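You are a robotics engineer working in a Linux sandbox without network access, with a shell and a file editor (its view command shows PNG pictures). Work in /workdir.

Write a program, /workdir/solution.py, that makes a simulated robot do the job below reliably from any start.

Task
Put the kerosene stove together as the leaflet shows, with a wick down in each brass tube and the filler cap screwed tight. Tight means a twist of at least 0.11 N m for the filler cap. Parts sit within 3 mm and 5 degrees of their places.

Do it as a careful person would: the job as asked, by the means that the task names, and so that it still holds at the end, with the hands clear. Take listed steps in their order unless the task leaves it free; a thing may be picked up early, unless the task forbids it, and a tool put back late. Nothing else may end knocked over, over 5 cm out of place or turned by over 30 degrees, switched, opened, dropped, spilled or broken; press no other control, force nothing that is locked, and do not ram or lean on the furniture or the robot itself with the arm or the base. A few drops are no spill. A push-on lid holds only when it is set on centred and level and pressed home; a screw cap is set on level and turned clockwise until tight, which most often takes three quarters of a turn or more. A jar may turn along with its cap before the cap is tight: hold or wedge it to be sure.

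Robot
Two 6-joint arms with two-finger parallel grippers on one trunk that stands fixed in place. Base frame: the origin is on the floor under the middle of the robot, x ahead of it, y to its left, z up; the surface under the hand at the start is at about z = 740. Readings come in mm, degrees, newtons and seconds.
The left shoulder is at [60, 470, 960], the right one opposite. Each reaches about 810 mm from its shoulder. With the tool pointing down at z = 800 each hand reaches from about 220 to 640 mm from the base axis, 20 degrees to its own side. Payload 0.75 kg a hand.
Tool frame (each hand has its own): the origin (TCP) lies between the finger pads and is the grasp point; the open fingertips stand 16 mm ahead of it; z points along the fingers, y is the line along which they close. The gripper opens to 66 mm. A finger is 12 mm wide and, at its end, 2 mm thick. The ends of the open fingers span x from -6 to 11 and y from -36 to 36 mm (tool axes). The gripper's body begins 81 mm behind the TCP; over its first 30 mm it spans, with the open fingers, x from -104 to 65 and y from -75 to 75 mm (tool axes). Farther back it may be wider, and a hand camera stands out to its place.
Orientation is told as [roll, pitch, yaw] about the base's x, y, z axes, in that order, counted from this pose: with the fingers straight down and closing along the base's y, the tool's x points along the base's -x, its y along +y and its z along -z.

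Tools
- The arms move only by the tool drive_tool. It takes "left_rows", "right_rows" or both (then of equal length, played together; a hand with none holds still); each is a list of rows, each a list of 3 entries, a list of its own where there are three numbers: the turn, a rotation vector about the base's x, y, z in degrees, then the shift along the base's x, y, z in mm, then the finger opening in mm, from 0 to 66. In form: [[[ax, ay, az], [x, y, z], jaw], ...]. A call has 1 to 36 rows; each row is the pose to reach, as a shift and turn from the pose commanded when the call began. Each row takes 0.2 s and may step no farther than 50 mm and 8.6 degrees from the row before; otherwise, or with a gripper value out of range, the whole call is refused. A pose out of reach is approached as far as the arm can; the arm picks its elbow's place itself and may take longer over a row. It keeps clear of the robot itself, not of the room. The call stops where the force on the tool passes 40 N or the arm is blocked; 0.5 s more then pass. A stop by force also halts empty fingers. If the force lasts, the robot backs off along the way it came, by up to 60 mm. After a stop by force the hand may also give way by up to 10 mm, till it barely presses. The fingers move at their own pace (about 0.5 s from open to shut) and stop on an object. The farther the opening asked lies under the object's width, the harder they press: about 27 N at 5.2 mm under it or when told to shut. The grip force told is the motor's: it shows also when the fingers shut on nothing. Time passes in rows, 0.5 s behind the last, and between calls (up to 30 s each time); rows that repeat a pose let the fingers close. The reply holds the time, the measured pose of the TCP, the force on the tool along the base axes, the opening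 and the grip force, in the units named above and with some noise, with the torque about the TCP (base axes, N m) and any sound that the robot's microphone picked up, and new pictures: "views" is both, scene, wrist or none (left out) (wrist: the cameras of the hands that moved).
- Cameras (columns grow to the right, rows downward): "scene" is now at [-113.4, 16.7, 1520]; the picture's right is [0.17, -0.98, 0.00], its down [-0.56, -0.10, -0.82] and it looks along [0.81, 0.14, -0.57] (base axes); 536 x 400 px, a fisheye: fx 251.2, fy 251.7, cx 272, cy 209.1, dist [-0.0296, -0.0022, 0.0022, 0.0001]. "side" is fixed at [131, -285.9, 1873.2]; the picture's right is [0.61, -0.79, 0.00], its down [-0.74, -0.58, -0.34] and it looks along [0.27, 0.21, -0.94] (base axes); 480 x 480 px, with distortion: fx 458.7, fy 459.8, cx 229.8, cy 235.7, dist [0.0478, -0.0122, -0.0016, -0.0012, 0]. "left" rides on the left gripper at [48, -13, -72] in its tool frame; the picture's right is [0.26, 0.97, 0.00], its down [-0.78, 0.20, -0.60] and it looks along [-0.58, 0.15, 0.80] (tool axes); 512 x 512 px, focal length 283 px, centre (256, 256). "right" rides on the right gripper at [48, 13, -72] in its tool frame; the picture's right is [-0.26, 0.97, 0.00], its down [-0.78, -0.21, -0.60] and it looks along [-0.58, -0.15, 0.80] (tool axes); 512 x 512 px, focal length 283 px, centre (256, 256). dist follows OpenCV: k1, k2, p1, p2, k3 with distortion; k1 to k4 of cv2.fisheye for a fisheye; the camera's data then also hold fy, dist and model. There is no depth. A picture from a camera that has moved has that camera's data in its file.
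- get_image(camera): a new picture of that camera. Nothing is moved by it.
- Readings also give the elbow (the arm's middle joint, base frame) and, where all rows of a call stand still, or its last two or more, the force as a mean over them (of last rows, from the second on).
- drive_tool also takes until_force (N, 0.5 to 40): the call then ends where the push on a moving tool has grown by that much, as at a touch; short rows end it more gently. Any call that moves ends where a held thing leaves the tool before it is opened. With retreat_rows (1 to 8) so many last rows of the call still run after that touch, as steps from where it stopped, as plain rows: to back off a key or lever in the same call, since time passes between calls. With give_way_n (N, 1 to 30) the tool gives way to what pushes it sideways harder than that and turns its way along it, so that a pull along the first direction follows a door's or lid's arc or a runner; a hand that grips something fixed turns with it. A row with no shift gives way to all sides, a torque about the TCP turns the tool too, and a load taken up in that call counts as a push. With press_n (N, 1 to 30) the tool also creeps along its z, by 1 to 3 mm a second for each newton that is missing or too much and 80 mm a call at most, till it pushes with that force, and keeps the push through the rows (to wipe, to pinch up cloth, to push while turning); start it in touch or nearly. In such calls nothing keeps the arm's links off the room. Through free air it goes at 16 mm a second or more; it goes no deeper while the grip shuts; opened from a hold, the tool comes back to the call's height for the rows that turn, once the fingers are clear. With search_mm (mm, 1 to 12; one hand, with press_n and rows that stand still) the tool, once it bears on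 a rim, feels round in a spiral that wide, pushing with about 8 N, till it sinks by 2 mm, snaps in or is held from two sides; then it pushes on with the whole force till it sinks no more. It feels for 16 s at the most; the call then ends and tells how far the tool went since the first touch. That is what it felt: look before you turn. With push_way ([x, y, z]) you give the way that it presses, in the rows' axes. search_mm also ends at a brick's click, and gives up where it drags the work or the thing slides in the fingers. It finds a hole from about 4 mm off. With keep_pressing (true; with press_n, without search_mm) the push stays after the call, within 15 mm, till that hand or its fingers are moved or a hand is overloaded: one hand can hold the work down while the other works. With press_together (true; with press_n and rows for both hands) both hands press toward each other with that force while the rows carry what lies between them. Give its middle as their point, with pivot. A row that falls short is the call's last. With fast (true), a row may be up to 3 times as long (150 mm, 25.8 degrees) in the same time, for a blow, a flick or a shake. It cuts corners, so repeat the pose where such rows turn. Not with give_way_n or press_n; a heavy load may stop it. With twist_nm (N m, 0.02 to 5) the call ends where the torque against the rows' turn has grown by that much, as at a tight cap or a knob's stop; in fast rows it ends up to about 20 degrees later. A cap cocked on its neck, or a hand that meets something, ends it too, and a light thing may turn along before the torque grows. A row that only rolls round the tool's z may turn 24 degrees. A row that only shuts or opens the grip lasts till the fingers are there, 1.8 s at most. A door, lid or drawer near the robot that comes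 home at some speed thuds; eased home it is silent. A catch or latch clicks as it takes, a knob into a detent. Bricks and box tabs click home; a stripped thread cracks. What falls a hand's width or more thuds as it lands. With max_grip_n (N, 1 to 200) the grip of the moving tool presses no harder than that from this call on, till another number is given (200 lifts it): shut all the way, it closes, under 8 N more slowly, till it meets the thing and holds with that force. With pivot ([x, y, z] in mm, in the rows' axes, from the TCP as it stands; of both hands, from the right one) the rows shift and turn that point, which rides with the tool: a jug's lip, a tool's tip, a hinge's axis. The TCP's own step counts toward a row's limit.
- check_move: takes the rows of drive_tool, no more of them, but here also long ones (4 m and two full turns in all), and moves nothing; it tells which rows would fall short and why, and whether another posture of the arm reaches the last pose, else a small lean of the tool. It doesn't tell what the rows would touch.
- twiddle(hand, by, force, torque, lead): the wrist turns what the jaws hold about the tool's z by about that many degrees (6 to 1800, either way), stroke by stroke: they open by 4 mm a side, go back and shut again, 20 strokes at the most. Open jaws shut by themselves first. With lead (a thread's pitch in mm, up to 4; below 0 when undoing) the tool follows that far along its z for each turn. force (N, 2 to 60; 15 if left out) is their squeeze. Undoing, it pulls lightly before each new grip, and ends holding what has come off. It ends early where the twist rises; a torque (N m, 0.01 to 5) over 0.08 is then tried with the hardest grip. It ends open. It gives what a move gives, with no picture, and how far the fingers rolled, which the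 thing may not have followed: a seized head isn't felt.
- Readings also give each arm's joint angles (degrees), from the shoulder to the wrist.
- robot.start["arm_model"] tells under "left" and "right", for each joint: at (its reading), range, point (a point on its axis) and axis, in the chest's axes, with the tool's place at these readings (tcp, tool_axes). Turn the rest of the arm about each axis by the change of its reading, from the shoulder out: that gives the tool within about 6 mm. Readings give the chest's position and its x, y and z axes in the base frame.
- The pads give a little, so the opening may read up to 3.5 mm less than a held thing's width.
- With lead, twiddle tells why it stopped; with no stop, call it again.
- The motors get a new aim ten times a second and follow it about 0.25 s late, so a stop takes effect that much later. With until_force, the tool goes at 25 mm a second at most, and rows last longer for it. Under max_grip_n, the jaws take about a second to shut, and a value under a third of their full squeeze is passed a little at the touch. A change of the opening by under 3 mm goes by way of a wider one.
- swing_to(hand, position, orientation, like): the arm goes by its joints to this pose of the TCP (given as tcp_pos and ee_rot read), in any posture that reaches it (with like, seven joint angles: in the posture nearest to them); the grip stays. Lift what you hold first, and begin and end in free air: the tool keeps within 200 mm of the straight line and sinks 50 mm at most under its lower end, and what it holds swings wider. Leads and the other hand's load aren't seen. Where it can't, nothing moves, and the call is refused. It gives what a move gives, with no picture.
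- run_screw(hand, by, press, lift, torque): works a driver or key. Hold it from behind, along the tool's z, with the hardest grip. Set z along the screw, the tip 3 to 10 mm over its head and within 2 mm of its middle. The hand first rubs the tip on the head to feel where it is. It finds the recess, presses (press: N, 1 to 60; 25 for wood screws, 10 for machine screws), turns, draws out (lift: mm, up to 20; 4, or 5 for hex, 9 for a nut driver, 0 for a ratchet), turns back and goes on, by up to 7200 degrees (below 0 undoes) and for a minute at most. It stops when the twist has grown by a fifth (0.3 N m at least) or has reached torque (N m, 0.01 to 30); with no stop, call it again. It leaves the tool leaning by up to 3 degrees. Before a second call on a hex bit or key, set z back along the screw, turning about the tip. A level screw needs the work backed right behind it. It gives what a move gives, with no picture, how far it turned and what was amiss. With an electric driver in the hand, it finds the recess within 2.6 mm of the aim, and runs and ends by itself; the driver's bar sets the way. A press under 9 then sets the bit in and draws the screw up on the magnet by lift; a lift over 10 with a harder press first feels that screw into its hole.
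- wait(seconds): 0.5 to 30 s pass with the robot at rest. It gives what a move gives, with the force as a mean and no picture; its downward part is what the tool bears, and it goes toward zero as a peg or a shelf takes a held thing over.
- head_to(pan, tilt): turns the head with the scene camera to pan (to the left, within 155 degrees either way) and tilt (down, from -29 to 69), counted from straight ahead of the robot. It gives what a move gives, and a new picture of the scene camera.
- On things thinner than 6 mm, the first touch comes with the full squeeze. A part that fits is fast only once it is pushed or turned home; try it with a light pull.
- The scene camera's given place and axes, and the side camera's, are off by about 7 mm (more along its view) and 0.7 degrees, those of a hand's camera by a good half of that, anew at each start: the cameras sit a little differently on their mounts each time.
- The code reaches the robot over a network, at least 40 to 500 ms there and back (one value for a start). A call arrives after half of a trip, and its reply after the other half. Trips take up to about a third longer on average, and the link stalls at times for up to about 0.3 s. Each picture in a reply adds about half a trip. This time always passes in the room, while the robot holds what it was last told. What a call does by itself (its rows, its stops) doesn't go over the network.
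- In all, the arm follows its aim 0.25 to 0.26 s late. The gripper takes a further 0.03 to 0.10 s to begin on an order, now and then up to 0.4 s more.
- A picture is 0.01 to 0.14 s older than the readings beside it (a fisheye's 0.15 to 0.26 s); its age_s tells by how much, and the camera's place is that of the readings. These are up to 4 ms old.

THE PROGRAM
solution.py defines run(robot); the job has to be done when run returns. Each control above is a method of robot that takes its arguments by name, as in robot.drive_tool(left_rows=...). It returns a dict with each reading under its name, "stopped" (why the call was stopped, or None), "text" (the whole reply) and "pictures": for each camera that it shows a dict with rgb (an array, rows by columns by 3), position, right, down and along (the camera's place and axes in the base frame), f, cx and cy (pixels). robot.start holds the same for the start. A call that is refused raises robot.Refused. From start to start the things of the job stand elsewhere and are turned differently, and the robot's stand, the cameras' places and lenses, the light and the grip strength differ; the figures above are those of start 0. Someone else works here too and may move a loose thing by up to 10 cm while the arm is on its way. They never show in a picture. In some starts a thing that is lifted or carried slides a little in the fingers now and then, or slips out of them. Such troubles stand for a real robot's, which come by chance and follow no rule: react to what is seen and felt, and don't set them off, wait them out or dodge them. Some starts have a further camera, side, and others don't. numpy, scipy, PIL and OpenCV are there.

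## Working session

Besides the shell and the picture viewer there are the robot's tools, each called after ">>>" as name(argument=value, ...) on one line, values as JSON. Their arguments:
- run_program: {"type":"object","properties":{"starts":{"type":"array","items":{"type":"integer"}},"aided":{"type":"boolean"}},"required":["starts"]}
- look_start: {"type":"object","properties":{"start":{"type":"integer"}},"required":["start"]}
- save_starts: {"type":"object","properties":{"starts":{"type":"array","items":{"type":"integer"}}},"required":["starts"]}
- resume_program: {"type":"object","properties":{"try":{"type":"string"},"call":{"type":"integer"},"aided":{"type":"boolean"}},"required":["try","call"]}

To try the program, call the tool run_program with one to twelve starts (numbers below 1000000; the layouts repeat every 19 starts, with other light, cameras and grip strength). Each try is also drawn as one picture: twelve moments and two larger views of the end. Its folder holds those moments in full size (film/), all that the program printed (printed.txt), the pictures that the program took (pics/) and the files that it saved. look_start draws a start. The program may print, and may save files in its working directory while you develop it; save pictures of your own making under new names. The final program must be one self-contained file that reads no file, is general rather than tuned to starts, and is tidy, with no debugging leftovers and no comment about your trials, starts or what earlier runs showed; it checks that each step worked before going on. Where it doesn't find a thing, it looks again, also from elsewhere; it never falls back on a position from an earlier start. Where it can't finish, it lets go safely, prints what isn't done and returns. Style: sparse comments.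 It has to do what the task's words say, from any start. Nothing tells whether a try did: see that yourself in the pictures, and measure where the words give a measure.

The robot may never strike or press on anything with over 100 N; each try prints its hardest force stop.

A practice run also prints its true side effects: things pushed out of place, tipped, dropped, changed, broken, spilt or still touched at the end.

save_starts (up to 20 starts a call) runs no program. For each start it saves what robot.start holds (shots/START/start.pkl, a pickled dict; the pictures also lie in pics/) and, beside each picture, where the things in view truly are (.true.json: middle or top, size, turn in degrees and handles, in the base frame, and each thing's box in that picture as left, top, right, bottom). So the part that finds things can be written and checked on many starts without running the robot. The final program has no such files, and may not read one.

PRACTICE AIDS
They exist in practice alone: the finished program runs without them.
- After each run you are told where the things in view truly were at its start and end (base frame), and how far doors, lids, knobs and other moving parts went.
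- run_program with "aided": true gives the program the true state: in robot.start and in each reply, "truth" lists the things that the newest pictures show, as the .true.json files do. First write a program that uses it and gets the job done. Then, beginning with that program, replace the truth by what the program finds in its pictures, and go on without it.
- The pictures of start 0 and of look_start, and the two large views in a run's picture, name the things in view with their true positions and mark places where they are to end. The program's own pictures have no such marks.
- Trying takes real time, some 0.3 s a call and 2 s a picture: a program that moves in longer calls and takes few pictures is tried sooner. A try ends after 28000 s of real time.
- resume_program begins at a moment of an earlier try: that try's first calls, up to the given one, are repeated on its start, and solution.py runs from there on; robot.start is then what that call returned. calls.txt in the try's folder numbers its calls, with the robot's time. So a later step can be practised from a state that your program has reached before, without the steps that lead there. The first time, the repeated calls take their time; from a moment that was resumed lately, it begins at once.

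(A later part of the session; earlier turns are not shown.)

>>> run_program(starts=[3,9,12,26,0,1,2,4,5,6,8,10], aided=true)

```text
start 3: the program ran to its end; ended at 742 s after 353 calls; force stops 0; side effects: stove wick3 is still touched; picture: runs/022_start3/film.png
truly, at the start (base frame, mm): stove tank middle [545.0, -99.0, 841.0], turned -86.0 degrees; stove wick middle [352.0, 142.0, 774.0], turned -108.0 degrees; stove wick middle [340.0, 108.0, 774.0], turned -108.0 degrees; stove wick middle [329.0, 74.0, 774.0], turned -108.0 degrees; stove wick middle [389.0, 130.0, 774.0], turned -108.0 degrees; stove wick middle [378.0, 96.0, 774.0], turned -108.0 degrees; stove wick middle [367.0, 62.0, 774.0], turned -108.0 degrees; narrow pierced sleeve middle [362.0, -192.0, 776.0], turned 170.0 degrees; wide pierced sleeve middle [463.0, 316.0, 778.0], turned -102.0 degrees; heat shield middle [583.0, 144.0, 786.0], turned -8.0 degrees; pan support middle [523.0, -413.0, 751.0], turned 35.0 degrees; filler cap middle [368.0, 235.0, 748.0], turned 52.0 degrees; wick block middle [359.0, 102.0, 753.0], turned -108.0 degrees
truly, at the end (base frame, mm): stove tank middle [535.0, -105.0, 841.0], turned -86.0 degrees; stove wick middle [351.0, 144.0, 774.0], turned -108.0 degrees; stove wick middle [341.0, 109.0, 774.0], turned -108.0 degrees; stove wick middle [330.0, 75.0, 774.0], turned -108.0 degrees; stove wick middle [562.0, -86.0, 860.0], turned -132.0 degrees; stove wick middle [379.0, 97.0, 774.0], turned -108.0 degrees; stove wick middle [368.0, 63.0, 774.0], turned -108.0 degrees; narrow pierced sleeve middle [362.0, -192.0, 776.0], turned 170.0 degrees; wide pierced sleeve middle [463.0, 316.0, 778.0], turned -102.0 degrees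; heat shield middle [583.0, 144.0, 786.0], turned -8.0 degrees; pan support middle [523.0, -413.0, 751.0], turned 35.0 degrees; filler cap middle [443.0, -112.0, 813.0], turned -40.0 degrees; leaflet middle [789.0, -80.0, 873.0], turned -90.0 degrees; wick block middle [360.0, 103.0, 753.0], turned -108.0 degrees
^^^^^^^^^^^^^^^^^
  File "solution.py", line 1526, in unload
    return self.set_in(arm, seat, choice.angle)
           ~~~~~~~~~~~^^^^^^^^^^^^^^^^^^^^^^^^^
  File "solution.py", line 1652, in f
    try: r=g(self,*a,**k)
           ~^^^^^^^^^^^^^
  File "solution.py", line 1403, in set_in
    self.lower(arm, lambda: self.tank.pose() @ seat @ spin(angle), way, self.tank)
    ~~~~~~~~~~^^^^^^^^^^^^^^^^^^^^^^^^^^^^^^^^^^^^^^^^^^^^^^^^^^^^^^^^^^^^^^^^^^^^
  File "solution.py", line 1714, in lower
    if thing is not self.cap: raise Done()
                              ^^^^^^^^^^^^
<run_path>.Done

start 9: the program ran to its end; ended at 378 s after 128 calls; force stops 0; side effects: none; picture: runs/022_start9/film.png
truly, at the start (base frame, mm): stove tank middle [501.0, -93.0, 841.0], turned -178.0 degrees; stove wick middle [404.0, 178.0, 774.0], turned -92.0 degrees; stove wick middle [403.0, 142.0, 774.0], turned -92.0 degrees; stove wick middle [401.0, 106.0, 774.0], turned -92.0 degrees; stove wick middle [444.0, 176.0, 774.0], turned -92.0 degrees; stove wick middle [443.0, 140.0, 774.0], turned -92.0 degrees; stove wick middle [441.0, 104.0, 774.0], turned -92.0 degrees; narrow pierced sleeve middle [317.0, 1.0, 776.0], turned -74.0 degrees; wide pierced sleeve middle [507.0, 351.0, 778.0], turned 158.0 degrees; heat shield middle [576.0, 160.0, 786.0], turned -86.0 degrees; pan support middle [572.0, -382.0, 751.0], turned -93.0 degrees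; filler cap middle [449.0, 244.0, 748.0], turned -114.0 degrees; wick block middle [423.0, 141.0, 753.0], turned -92.0 degrees
truly, at the end (base frame, mm): stove tank middle [412.0, 54.0, 841.0], turned -97.0 degrees; stove wick middle [320.0, 271.0, 774.0], turned -87.0 degrees; stove wick middle [322.0, 235.0, 774.0], turned -87.0 degrees; stove wick middle [325.0, 198.0, 774.0], turned -87.0 degrees; stove wick middle [361.0, 273.0, 774.0], turned -87.0 degrees; stove wick middle [363.0, 237.0, 774.0], turned -87.0 degrees; stove wick middle [363.0, 202.0, 774.0], turned -71.0 degrees; narrow pierced sleeve middle [285.0, 2.0, 776.0], turned -79.0 degrees; wide pierced sleeve middle [507.0, 351.0, 778.0], turned 158.0 degrees; heat shield middle [577.0, 162.0, 786.0], turned -86.0 degrees; pan support middle [572.0, -382.0, 751.0], turned -93.0 degrees; filler cap middle [321.0, 65.0, 813.0], turned -77.0 degrees; wick block middle [343.0, 236.0, 753.0], turned -86.0 degrees; tube cap middle [394.0, 486.0, 755.0], turned -90.0 degrees
Trouble: the tank is not where it was
Trouble: the left arm was stopped: stopped in row 6 (left hand): the arm was blocked; the commanded pose is now the measured one
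Trouble: the left arm was stopped: stopped in row 7 (left hand): the arm was blocked; the commanded pose is now the measured one
Trouble: the left arm was stopped: stopped in row 7 (left hand): the arm was blocked; the commanded pose is now the measured one
Trouble: the left arm was stopped: stopped in row 4 (left hand): the held thing left the tool; the commanded pose is now the measured one
Trouble: no clear way for the right arm
Trouble: no clear way for the right arm
Trouble: no clear way for the right arm
Not done: screw the filler cap tight; put in the wicks; put in the narrow sleeve; put in the wide sleeve; put in the heat shield; put in the pan support

start 12: the program ran to its end; ended at 739 s after 298 calls; force stops 0; side effects: stove wick5 is still touched; picture: runs/022_start12/film.png
truly, at the start (base frame, mm): stove tank middle [507.0, 17.0, 841.0], turned -87.0 degrees; stove wick middle [325.0, 323.0, 774.0], turned -89.0 degrees; stove wick middle [326.0, 287.0, 774.0], turned -89.0 degrees; stove wick middle [326.0, 251.0, 774.0], turned -89.0 degrees; stove wick middle [365.0, 324.0, 774.0], turned -89.0 degrees; stove wick middle [366.0, 288.0, 774.0], turned -89.0 degrees; stove wick middle [366.0, 252.0, 774.0], turned -89.0 degrees; narrow pierced sleeve middle [330.0, -78.0, 776.0], turned -95.0 degrees; wide pierced sleeve middle [522.0, 455.0, 778.0], turned -92.0 degrees; heat shield middle [515.0, 254.0, 786.0], turned -114.0 degrees; pan support middle [431.0, -249.0, 751.0], turned -168.0 degrees; filler cap middle [274.0, 187.0, 748.0], turned 153.0 degrees; wick block middle [346.0, 288.0, 753.0], turned -89.0 degrees; steaming tube middle [455.0, 660.0, 802.0], turned -90.0 degrees; tube cap middle [344.0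, 586.0, 755.0], turned -90.0 degrees; steaming tube middle [560.0, 630.0, 802.0], turned -90.0 degrees
truly, at the end (base frame, mm): stove tank middle [502.0, 27.0, 841.0], turned -90.0 degrees; stove wick middle [324.0, 324.0, 774.0], turned -89.0 degrees; stove wick middle [325.0, 288.0, 774.0], turned -89.0 degrees; stove wick middle [325.0, 252.0, 774.0], turned -89.0 degrees; stove wick middle [364.0, 324.0, 774.0], turned -89.0 degrees; stove wick middle [365.0, 288.0, 774.0], turned -89.0 degrees; stove wick middle [502.0, 60.0, 860.0], turned -56.0 degrees; narrow pierced sleeve middle [330.0, -78.0, 776.0], turned -95.0 degrees; wide pierced sleeve middle [522.0, 455.0, 778.0], turned -92.0 degrees; heat shield middle [515.0, 254.0, 786.0], turned -114.0 degrees; pan support middle [431.0, -249.0, 751.0], turned -168.0 degrees; filler cap middle [410.0, 27.0, 813.0], turned -115.0 degrees; leaflet middle [739.0, 20.0, 873.0], turned -90.0 degrees; wick block middle [345.0, 288.0, 753.0], turned -89.0 degrees
^^^^^^^^^^^^^^^^^
  File "solution.py", line 1526, in unload
    return self.set_in(arm, seat, choice.angle)
           ~~~~~~~~~~~^^^^^^^^^^^^^^^^^^^^^^^^^
  File "solution.py", line 1652, in f
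    try: r=g(self,*a,**k)
           ~^^^^^^^^^^^^^
  File "solution.py", line 1403, in set_in
    self.lower(arm, lambda: self.tank.pose() @ seat @ spin(angle), way, self.tank)
    ~~~~~~~~~~^^^^^^^^^^^^^^^^^^^^^^^^^^^^^^^^^^^^^^^^^^^^^^^^^^^^^^^^^^^^^^^^^^^^
  File "solution.py", line 1714, in lower
    if thing is not self.cap: raise Done()
                              ^^^^^^^^^^^^
<run_path>.Done

start 26: the program ran to its end; ended at 363 s after 126 calls; force stops 0; side effects: stove tank is still touched; picture: runs/022_start26/film.png
truly, at the start (base frame, mm): stove tank middle [542.0, -93.0, 841.0], turned -84.0 degrees; stove wick middle [451.0, 235.0, 774.0], turned -117.0 degrees; stove wick middle [435.0, 203.0, 774.0], turned -117.0 degrees; stove wick middle [418.0, 171.0, 774.0], turned -117.0 degrees; stove wick middle [487.0, 217.0, 774.0], turned -117.0 degrees; stove wick middle [470.0, 185.0, 774.0], turned -117.0 degrees; stove wick middle [454.0, 153.0, 774.0], turned -117.0 degrees; narrow pierced sleeve middle [355.0, 40.0, 776.0], turned -27.0 degrees; wide pierced sleeve middle [635.0, 262.0, 778.0], turned 12.0 degrees; heat shield middle [610.0, 125.0, 786.0], turned -90.0 degrees; pan support middle [540.0, -354.0, 751.0], turned 18.0 degrees; filler cap middle [368.0, -210.0, 748.0], turned 116.0 degrees; wick block middle [452.0, 194.0, 753.0], turned -117.0 degrees; tube cap middle [394.0, 486.0, 755.0], turned -90.0 degrees; steaming tube middle [505.0, 560.0, 802.0], turned -90.0 degrees
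truly, at the end (base frame, mm): stove tank middle [486.0, -124.0, 888.0], turned -80.0 degrees; stove wick middle [451.0, 235.0, 774.0], turned -117.0 degrees; stove wick middle [435.0, 203.0, 774.0], turned -117.0 degrees; stove wick middle [418.0, 171.0, 774.0], turned -117.0 degrees; stove wick middle [487.0, 217.0, 774.0], turned -117.0 degrees; stove wick middle [470.0, 185.0, 774.0], turned -117.0 degrees; stove wick middle [454.0, 153.0, 774.0], turned -117.0 degrees; narrow pierced sleeve middle [355.0, 40.0, 776.0], turned -27.0 degrees; wide pierced sleeve middle [635.0, 262.0, 778.0], turned 12.0 degrees; heat shield middle [610.0, 125.0, 786.0], turned -90.0 degrees; pan support middle [540.0, -354.0, 751.0], turned 18.0 degrees; filler cap middle [416.0, -126.0, 953.0], turned 92.0 degrees; leaflet middle [789.0, -80.0, 873.0], turned -90.0 degrees; wick block middle [452.0, 194.0, 753.0], turned -117.0 degrees
Trouble: the filler cap is not where it was
Trouble: the tank is not where it was
Trouble: the right arm was stopped: stopped in row 17 (right hand): the arm was blocked; the commanded pose is now the measured one
Trouble: the right arm was stopped: stopped in row 5 (right hand): the arm was blocked; the commanded pose is now the measured one
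Trouble: no clear way for the left arm
Trouble: no clear way for the left arm
Trouble: no clear way for the left arm
Trouble: no clear way for the left arm
Not done: screw the filler cap tight; put in the wicks; put in the narrow sleeve; put in the wide sleeve; put in the heat shield; put in the pan support

start 0: the program ran to its end; ended at 1230 s after 456 calls; force stops 1, the hardest at 45 N; side effects: none; picture: runs/022_start0/film.png
truly, at the start (base frame, mm): stove tank middle [490.0, -139.0, 841.0], turned -84.0 degrees; stove wick middle [290.0, 169.0, 774.0], turned -100.0 degrees; stove wick middle [283.0, 134.0, 774.0], turned -100.0 degrees; stove wick middle [277.0, 98.0, 774.0], turned -100.0 degrees; stove wick middle [329.0, 162.0, 774.0], turned -100.0 degrees; stove wick middle [322.0, 127.0, 774.0], turned -100.0 degrees; stove wick middle [316.0, 91.0, 774.0], turned -100.0 degrees; narrow pierced sleeve middle [306.0, -282.0, 776.0], turned 105.0 degrees; wide pierced sleeve middle [571.0, 276.0, 778.0], turned 58.0 degrees; heat shield middle [520.0, 105.0, 786.0], turned -96.0 degrees; pan support middle [483.0, -401.0, 751.0], turned 66.0 degrees; filler cap middle [338.0, 27.0, 748.0], turned 170.0 degrees; wick block middle [303.0, 130.0, 753.0], turned -100.0 degrees; tube cap middle [344.0, 436.0, 755.0], turned -90.0 degrees; steaming tube middle [455.0, 510.0, 802.0], turned -90.0 degrees; steaming tube middle [560.0, 480.0, 802.0], turned -90.0 degrees
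truly, at the end (base frame, mm): stove tank middle [467.0, -183.0, 841.0], turned -77.0 degrees; stove wick middle [290.0, 169.0, 774.0], turned -100.0 degrees; stove wick middle [494.0, -147.0, 846.0], turned -77.0 degrees; stove wick middle [277.0, 98.0, 774.0], turned -100.0 degrees; stove wick middle [329.0, 162.0, 774.0], turned -100.0 degrees; stove wick middle [322.0, 126.0, 774.0], turned -100.0 degrees; stove wick middle [316.0, 91.0, 774.0], turned -100.0 degrees; narrow pierced sleeve middle [306.0, -282.0, 776.0], turned 105.0 degrees; wide pierced sleeve middle [571.0, 276.0, 778.0], turned 58.0 degrees; heat shield middle [520.0, 105.0, 786.0], turned -96.0 degrees; pan support middle [483.0, -401.0, 751.0], turned 66.0 degrees; filler cap middle [377.0, -205.0, 813.0], turned 119.0 degrees; steaming tube middle [455.0, 510.0, 802.0], turned -90.0 degrees; tube cap middle [332.0, 528.0, 755.0], turned -90.0 degrees; tube cap middle [344.0, 436.0, 755.0], turned -90.0 degrees; tube cap middle [320.0, 620.0, 755.0], turned -90.0 degrees
Trouble: the right arm was stopped: stopped in row 15 (right hand): the force on the tool passed its limit at 45 N (the readings are from after the stop); the commanded pose is now the measured one
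Trouble: the wick does not sit in the fingers as it should
Trouble: the wick is out of reach
Trouble: the wick is out of reach
Trouble: the wick is out of reach
Trouble: the wick is out of reach
Trouble: the wick is out of reach
Trouble: the wick is out of reach
Not done: put in the wicks; put in the narrow sleeve; put in the wide sleeve; put in the heat shield; put in the pan support

start 1: the program ran to its end; ended at 804 s after 245 calls; force stops 0; side effects: none; picture: runs/022_start1/film.png
truly, at the start (base frame, mm): stove tank middle [487.0, -101.0, 841.0], turned -180.0 degrees; stove wick middle [339.0, 184.0, 774.0], turned -106.0 degrees; stove wick middle [329.0, 149.0, 774.0], turned -106.0 degrees; stove wick middle [319.0, 114.0, 774.0], turned -106.0 degrees; stove wick middle [377.0, 173.0, 774.0], turned -106.0 degrees; stove wick middle [368.0, 138.0, 774.0], turned -106.0 degrees; stove wick middle [358.0, 103.0, 774.0], turned -106.0 degrees; narrow pierced sleeve middle [311.0, -153.0, 776.0], turned -46.0 degrees; wide pierced sleeve middle [521.0, 338.0, 778.0], turned 85.0 degrees; heat shield middle [510.0, 125.0, 786.0], turned 96.0 degrees; pan support middle [487.0, -346.0, 751.0], turned 89.0 degrees; filler cap middle [342.0, 40.0, 748.0], turned 180.0 degrees; wick block middle [348.0, 144.0, 753.0], turned -106.0 degrees; leaflet middle [719.0, -78.0, 873.0], turned -90.0 degrees
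truly, at the end (base frame, mm): stove tank middle [454.0, -54.0, 841.0], turned -167.0 degrees; stove wick middle [339.0, 184.0, 774.0], turned -106.0 degrees; stove wick middle [329.0, 149.0, 774.0], turned -106.0 degrees; stove wick middle [319.0, 114.0, 774.0], turned -106.0 degrees; stove wick middle [368.0, 138.0, 774.0], turned -106.0 degrees; stove wick middle [358.0, 103.0, 774.0], turned -106.0 degrees; narrow pierced sleeve middle [311.0, -153.0, 776.0], turned -46.0 degrees; wide pierced sleeve middle [521.0, 338.0, 778.0], turned 85.0 degrees; heat shield middle [510.0, 125.0, 786.0], turned 96.0 degrees; pan support middle [487.0, -346.0, 751.0], turned 89.0 degrees; filler cap middle [433.0, 35.0, 813.0], turned 69.0 degrees; tube cap middle [344.0, 536.0, 755.0], turned -90.0 degrees; steaming tube middle [455.0, 610.0, 802.0], turned -90.0 degrees; tube cap middle [332.0, 628.0, 755.0], turned -90.0 degrees; steaming tube middle [560.0, 580.0, 802.0], turned -90.0 degrees; tube cap middle [320.0, 720.0, 755.0], turned -90.0 degrees
Trouble: the tank is not where it was
Trouble: the left arm was stopped: stopped in row 6 (left hand): the arm was blocked; the commanded pose is now the measured one
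Trouble: the left arm was stopped: stopped in row 6 (left hand): the arm was blocked; the commanded pose is now the measured one
Trouble: the filler cap is nowhere to be seen
Trouble: the filler cap is nowhere to be seen
Not done: screw the filler cap tight; put in the wicks; put in the narrow sleeve; put in the wide sleeve; put in the heat shield; put in the pan support

start 2: the program ran to its end; ended at 759 s after 242 calls; force stops 0; side effects: none; picture: runs/022_start2/film.png
truly, at the start (base frame, mm): stove tank middle [498.0, -13.0, 841.0], turned 176.0 degrees; stove wick middle [325.0, 280.0, 774.0], turned -116.0 degrees; stove wick middle [309.0, 248.0, 774.0], turned -116.0 degrees; stove wick middle [294.0, 215.0, 774.0], turned -116.0 degrees; stove wick middle [361.0, 262.0, 774.0], turned -116.0 degrees; stove wick middle [345.0, 230.0, 774.0], turned -116.0 degrees; stove wick middle [330.0, 198.0, 774.0], turned -116.0 degrees; narrow pierced sleeve middle [286.0, 95.0, 776.0], turned -83.0 degrees; wide pierced sleeve middle [378.0, 500.0, 778.0], turned -42.0 degrees; heat shield middle [500.0, 252.0, 786.0], turned 64.0 degrees; pan support middle [446.0, -248.0, 751.0], turned 85.0 degrees; filler cap middle [302.0, 366.0, 748.0], turned 76.0 degrees; wick block middle [327.0, 239.0, 753.0], turned -116.0 degrees; tube cap middle [344.0, 636.0, 755.0], turned -90.0 degrees; steaming tube middle [455.0, 710.0, 802.0], turned -90.0 degrees; steaming tube middle [560.0, 680.0, 802.0], turned -90.0 degrees
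truly, at the end (base frame, mm): stove tank middle [480.0, 42.0, 841.0], turned -176.0 degrees; stove wick middle [325.0, 280.0, 774.0], turned -116.0 degrees; stove wick middle [309.0, 248.0, 774.0], turned -116.0 degrees; stove wick middle [294.0, 215.0, 774.0], turned -116.0 degrees; stove wick middle [361.0, 262.0, 774.0], turned -116.0 degrees; stove wick middle [345.0, 230.0, 774.0], turned -116.0 degrees; stove wick middle [330.0, 198.0, 774.0], turned -116.0 degrees; narrow pierced sleeve middle [286.0, 95.0, 776.0], turned -83.0 degrees; wide pierced sleeve middle [378.0, 500.0, 778.0], turned -42.0 degrees; heat shield middle [500.0, 252.0, 786.0], turned 64.0 degrees; pan support middle [446.0, -248.0, 751.0], turned 85.0 degrees; filler cap middle [473.0, 134.0, 813.0], turned 97.0 degrees; tube cap middle [344.0, 636.0, 755.0], turned -90.0 degrees; steaming tube middle [455.0, 710.0, 802.0], turned -90.0 degrees; tube cap middle [332.0, 728.0, 755.0], turned -90.0 degrees; steaming tube middle [560.0, 680.0, 802.0], turned -90.0 degrees
Trouble: the tank is not where it was
Trouble: the left arm was stopped: stopped in row 12 (left hand): the held thing left the tool; the commanded pose is now the measured one
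Trouble: the filler cap is nowhere to be seen
Trouble: the filler cap is nowhere to be seen
Not done: screw the filler cap tight; put in the wicks; put in the narrow sleeve; put in the wide sleeve; put in the heat shield; put in the pan support

start 4: the program ran to its end; ended at 1002 s after 436 calls; force stops 0; side effects: none; picture: runs/022_start4/film.png
truly, at the start (base frame, mm): stove tank middle [524.0, -48.0, 841.0], turned 165.0 degrees; stove wick middle [352.0, 218.0, 774.0], turned -95.0 degrees; stove wick middle [349.0, 182.0, 774.0], turned -95.0 degrees; stove wick middle [346.0, 146.0, 774.0], turned -95.0 degrees; stove wick middle [392.0, 215.0, 774.0], turned -95.0 degrees; stove wick middle [389.0, 179.0, 774.0], turned -95.0 degrees; stove wick middle [386.0, 143.0, 774.0], turned -95.0 degrees; narrow pierced sleeve middle [361.0, -284.0, 776.0], turned -171.0 degrees; wide pierced sleeve middle [554.0, 428.0, 778.0], turned -7.0 degrees; heat shield middle [543.0, 221.0, 786.0], turned 123.0 degrees; pan support middle [534.0, -336.0, 751.0], turned 158.0 degrees; filler cap middle [323.0, -157.0, 748.0], turned 21.0 degrees; wick block middle [369.0, 180.0, 753.0], turned -95.0 degrees; tube cap middle [394.0, 536.0, 755.0], turned -90.0 degrees
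truly, at the end (base frame, mm): stove tank middle [519.0, -38.0, 841.0], turned 169.0 degrees; stove wick middle [351.0, 217.0, 774.0], turned -94.0 degrees; stove wick middle [349.0, 181.0, 774.0], turned -94.0 degrees; stove wick middle [530.0, -86.0, 842.0], turned -88.0 degrees; stove wick middle [391.0, 214.0, 774.0], turned -94.0 degrees; stove wick middle [389.0, 178.0, 774.0], turned -94.0 degrees; stove wick middle [386.0, 142.0, 774.0], turned -94.0 degrees; narrow pierced sleeve middle [361.0, -284.0, 776.0], turned -171.0 degrees; wide pierced sleeve middle [554.0, 428.0, 778.0], turned -7.0 degrees; heat shield middle [543.0, 221.0, 786.0], turned 123.0 degrees; pan support middle [534.0, -336.0, 751.0], turned 158.0 degrees; filler cap middle [537.0, 53.0, 813.0], turned 31.0 degrees; tube cap middle [394.0, 536.0, 755.0], turned -90.0 degrees; steaming tube middle [505.0, 610.0, 802.0], turned -90.0 degrees; tube cap middle [382.0, 628.0, 755.0], turned -90.0 degrees; tube cap middle [370.0, 720.0, 755.0], turned -90.0 degrees
Trouble: the wick does not sit in the fingers as it should
Trouble: the wick does not sit in the fingers as it should
Trouble: the wick does not sit in the fingers as it should
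Trouble: the wick is out of reach
Trouble: the wick is out of reach
Trouble: the wick is out of reach
Trouble: the wick is out of reach
Trouble: the wick is out of reach
Not done: put in the wicks; put in the narrow sleeve; put in the wide sleeve; put in the heat shield; put in the pan support

start 5: the program ran to its end; ended at 760 s after 177 calls; force stops 0; side effects: none; picture: runs/022_start5/film.png
truly, at the start (base frame, mm): stove tank middle [463.0, -77.0, 841.0], turned -91.0 degrees; stove wick middle [295.0, 216.0, 774.0], turned -75.0 degrees; stove wick middle [304.0, 181.0, 774.0], turned -75.0 degrees; stove wick middle [314.0, 146.0, 774.0], turned -75.0 degrees; stove wick middle [334.0, 226.0, 774.0], turned -75.0 degrees; stove wick middle [343.0, 191.0, 774.0], turned -75.0 degrees; stove wick middle [352.0, 156.0, 774.0], turned -75.0 degrees; narrow pierced sleeve middle [290.0, -87.0, 776.0], turned 165.0 degrees; wide pierced sleeve middle [519.0, 331.0, 778.0], turned 11.0 degrees; heat shield middle [553.0, 129.0, 786.0], turned -94.0 degrees; pan support middle [487.0, -348.0, 751.0], turned 166.0 degrees; filler cap middle [303.0, 83.0, 748.0], turned -156.0 degrees; wick block middle [324.0, 186.0, 753.0], turned -75.0 degrees; tube cap middle [344.0, 486.0, 755.0], turned -90.0 degrees; steaming tube middle [455.0, 560.0, 802.0], turned -90.0 degrees; leaflet middle [739.0, -80.0, 873.0], turned -90.0 degrees
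truly, at the end (base frame, mm): stove tank middle [441.0, -73.0, 874.0], turned -89.0 degrees; stove wick middle [295.0, 216.0, 774.0], turned -75.0 degrees; stove wick middle [304.0, 181.0, 774.0], turned -75.0 degrees; stove wick middle [314.0, 146.0, 774.0], turned -75.0 degrees; stove wick middle [334.0, 226.0, 774.0], turned -75.0 degrees; stove wick middle [343.0, 191.0, 774.0], turned -75.0 degrees; stove wick middle [352.0, 156.0, 774.0], turned -75.0 degrees; narrow pierced sleeve middle [290.0, -87.0, 776.0], turned 165.0 degrees; wide pierced sleeve middle [519.0, 331.0, 778.0], turned 11.0 degrees; heat shield middle [553.0, 129.0, 786.0], turned -94.0 degrees; pan support middle [487.0, -348.0, 751.0], turned 166.0 degrees; filler cap middle [345.0, -76.0, 879.0], turned 158.0 degrees; steaming tube middle [455.0, 560.0, 802.0], turned -90.0 degrees; tube cap middle [344.0, 486.0, 755.0], turned -90.0 degrees; tube cap middle [332.0, 578.0, 755.0], turned -90.0 degrees; tube cap middle [320.0, 670.0, 755.0], turned -90.0 degrees
Trouble: the tank is not where it was
Trouble: the tank is nowhere to be seen
Trouble: the tank is nowhere to be seen
Not done: screw the filler cap tight; put in the wicks; put in the narrow sleeve; put in the wide sleeve; put in the heat shield; put in the pan support

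start 6: the program ran to its end; ended at 609 s after 252 calls; force stops 0; side effects: none; picture: runs/022_start6/film.png
truly, at the start (base frame, mm): stove tank middle [516.0, -168.0, 841.0], turned -63.0 degrees; stove wick middle [376.0, 97.0, 774.0], turned -92.0 degrees; stove wick middle [375.0, 61.0, 774.0], turned -92.0 degrees; stove wick middle [374.0, 25.0, 774.0], turned -92.0 degrees; stove wick middle [416.0, 96.0, 774.0], turned -92.0 degrees; stove wick middle [415.0, 60.0, 774.0], turned -92.0 degrees; stove wick middle [414.0, 24.0, 774.0], turned -92.0 degrees; narrow pierced sleeve middle [333.0, -386.0, 776.0], turned 78.0 degrees; wide pierced sleeve middle [381.0, 308.0, 778.0], turned -64.0 degrees; heat shield middle [539.0, 111.0, 786.0], turned -28.0 degrees; pan support middle [645.0, -459.0, 751.0], turned -85.0 degrees; filler cap middle [405.0, 186.0, 748.0], turned -143.0 degrees; wick block middle [395.0, 60.0, 753.0], turned -92.0 degrees; tube cap middle [394.0, 436.0, 755.0], turned -90.0 degrees
truly, at the end (base frame, mm): stove tank middle [497.0, -174.0, 841.0], turned -66.0 degrees; stove wick middle [376.0, 97.0, 774.0], turned -92.0 degrees; stove wick middle [375.0, 61.0, 774.0], turned -92.0 degrees; stove wick middle [374.0, 25.0, 774.0], turned -92.0 degrees; stove wick middle [416.0, 96.0, 774.0], turned -92.0 degrees; stove wick middle [415.0, 60.0, 774.0], turned -92.0 degrees; stove wick middle [414.0, 24.0, 774.0], turned -92.0 degrees; narrow pierced sleeve middle [333.0, -386.0, 776.0], turned 78.0 degrees; wide pierced sleeve middle [381.0, 308.0, 778.0], turned -64.0 degrees; heat shield middle [580.0, 181.0, 786.0], turned -25.0 degrees; pan support middle [645.0, -459.0, 751.0], turned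 -85.0 degrees; filler cap middle [388.0, -249.0, 748.0], turned 88.0 degrees; tube cap middle [382.0, 528.0, 755.0], turned -90.0 degrees; steaming tube middle [505.0, 510.0, 802.0], turned -90.0 degrees; tube cap middle [394.0, 436.0, 755.0], turned -90.0 degrees; tube cap middle [370.0, 620.0, 755.0], turned -90.0 degrees
Trouble: the filler cap does not sit in its place
Trouble: the fingers missed the filler cap
Trouble: the fingers missed the filler cap
Trouble: the fingers missed the filler cap
Trouble: the fingers missed the filler cap
Trouble: the fingers missed the filler cap
Trouble: the fingers missed the filler cap
Trouble: the fingers missed the filler cap
Not done: screw the filler cap tight; put in the wicks; put in the narrow sleeve; put in the wide sleeve; put in the heat shield; put in the pan support

start 8: the program ran to its end; ended at 610 s after 189 calls; force stops 0; side effects: none; picture: runs/022_start8/film.png
truly, at the start (base frame, mm): stove tank middle [481.0, -24.0, 841.0], turned -89.0 degrees; stove wick middle [322.0, 229.0, 774.0], turned -97.0 degrees; stove wick middle [317.0, 194.0, 774.0], turned -97.0 degrees; stove wick middle [313.0, 158.0, 774.0], turned -97.0 degrees; stove wick middle [361.0, 225.0, 774.0], turned -97.0 degrees; stove wick middle [357.0, 189.0, 774.0], turned -97.0 degrees; stove wick middle [353.0, 153.0, 774.0], turned -97.0 degrees; narrow pierced sleeve middle [286.0, -147.0, 776.0], turned 13.0 degrees; wide pierced sleeve middle [532.0, 337.0, 778.0], turned 98.0 degrees; heat shield middle [560.0, 175.0, 786.0], turned -90.0 degrees; pan support middle [485.0, -292.0, 751.0], turned 173.0 degrees; filler cap middle [272.0, -48.0, 748.0], turned 25.0 degrees; wick block middle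 [337.0, 191.0, 753.0], turned -97.0 degrees; tube cap middle [344.0, 536.0, 755.0], turned -90.0 degrees; steaming tube middle [455.0, 610.0, 802.0], turned -90.0 degrees
truly, at the end (base frame, mm): stove tank middle [306.0, -23.0, 841.0], turned -77.0 degrees; stove wick middle [322.0, 229.0, 774.0], turned -97.0 degrees; stove wick middle [317.0, 194.0, 774.0], turned -97.0 degrees; stove wick middle [313.0, 158.0, 774.0], turned -97.0 degrees; stove wick middle [361.0, 225.0, 774.0], turned -97.0 degrees; stove wick middle [357.0, 189.0, 774.0], turned -97.0 degrees; stove wick middle [353.0, 153.0, 774.0], turned -97.0 degrees; narrow pierced sleeve middle [279.0, -212.0, 776.0], turned -6.0 degrees; wide pierced sleeve middle [532.0, 337.0, 778.0], turned 98.0 degrees; heat shield middle [560.0, 175.0, 786.0], turned -90.0 degrees; pan support middle [485.0, -292.0, 751.0], turned 173.0 degrees; filler cap middle [216.0, -44.0, 813.0], turned 139.0 degrees; steaming tube middle [455.0, 610.0, 802.0], turned -90.0 degrees; tube cap middle [344.0, 536.0, 755.0], turned -90.0 degrees; tube cap middle [332.0, 628.0, 755.0], turned -90.0 degrees; steaming tube middle [560.0, 580.0, 802.0], turned -90.0 degrees
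Trouble: the tank is not where it was
Trouble: the filler cap has slipped
Trouble: the filler cap is nowhere to be seen
Trouble: the filler cap is nowhere to be seen
Not done: screw the filler cap tight; put in the wicks; put in the narrow sleeve; put in the wide sleeve; put in the heat shield; put in the pan support

start 10: the program ran to its end; ended at 664 s after 312 calls; force stops 0; side effects: stove wick1 is still touched; picture: runs/022_start10/film.png
truly, at the start (base frame, mm): stove tank middle [525.0, -80.0, 841.0], turned -90.0 degrees; stove wick middle [349.0, 178.0, 774.0], turned -89.0 degrees; stove wick middle [350.0, 142.0, 774.0], turned -89.0 degrees; stove wick middle [350.0, 106.0, 774.0], turned -89.0 degrees; stove wick middle [389.0, 178.0, 774.0], turned -89.0 degrees; stove wick middle [390.0, 142.0, 774.0], turned -89.0 degrees; stove wick middle [390.0, 106.0, 774.0], turned -89.0 degrees; narrow pierced sleeve middle [323.0, -315.0, 776.0], turned 147.0 degrees; wide pierced sleeve middle [404.0, 299.0, 778.0], turned 52.0 degrees; heat shield middle [610.0, 125.0, 786.0], turned -90.0 degrees; pan support middle [488.0, -349.0, 751.0], turned -172.0 degrees; filler cap middle [463.0, 104.0, 748.0], turned 120.0 degrees; wick block middle [370.0, 142.0, 753.0], turned -89.0 degrees; tube cap middle [394.0, 486.0, 755.0], turned -90.0 degrees
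truly, at the end (base frame, mm): stove tank middle [522.0, -77.0, 841.0], turned -92.0 degrees; stove wick middle [346.0, 175.0, 774.0], turned -88.0 degrees; stove wick middle [551.0, -62.0, 860.0], turned -129.0 degrees; stove wick middle [349.0, 103.0, 774.0], turned -88.0 degrees; stove wick middle [386.0, 176.0, 774.0], turned -88.0 degrees; stove wick middle [388.0, 140.0, 774.0], turned -88.0 degrees; stove wick middle [389.0, 104.0, 774.0], turned -88.0 degrees; narrow pierced sleeve middle [323.0, -315.0, 776.0], turned 147.0 degrees; wide pierced sleeve middle [404.0, 299.0, 778.0], turned 52.0 degrees; heat shield middle [610.0, 125.0, 786.0], turned -90.0 degrees; pan support middle [488.0, -349.0, 751.0], turned -172.0 degrees; filler cap middle [430.0, -74.0, 813.0], turned 163.0 degrees; leaflet middle [789.0, -80.0, 873.0], turned -90.0 degrees; wick block middle [368.0, 139.0, 753.0], turned -88.0 degrees
^^^^^^^^^^^^^^^^^
  File "solution.py", line 1526, in unload
    return self.set_in(arm, seat, choice.angle)
           ~~~~~~~~~~~^^^^^^^^^^^^^^^^^^^^^^^^^
  File "solution.py", line 1652, in f
    try: r=g(self,*a,**k)
           ~^^^^^^^^^^^^^
  File "solution.py", line 1403, in set_in
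    self.lower(arm, lambda: self.tank.pose() @ seat @ spin(angle), way, self.tank)
    ~~~~~~~~~~^^^^^^^^^^^^^^^^^^^^^^^^^^^^^^^^^^^^^^^^^^^^^^^^^^^^^^^^^^^^^^^^^^^^
  File "solution.py", line 1714, in lower
    if thing is not self.cap: raise Done()
                              ^^^^^^^^^^^^
<run_path>.Done
```

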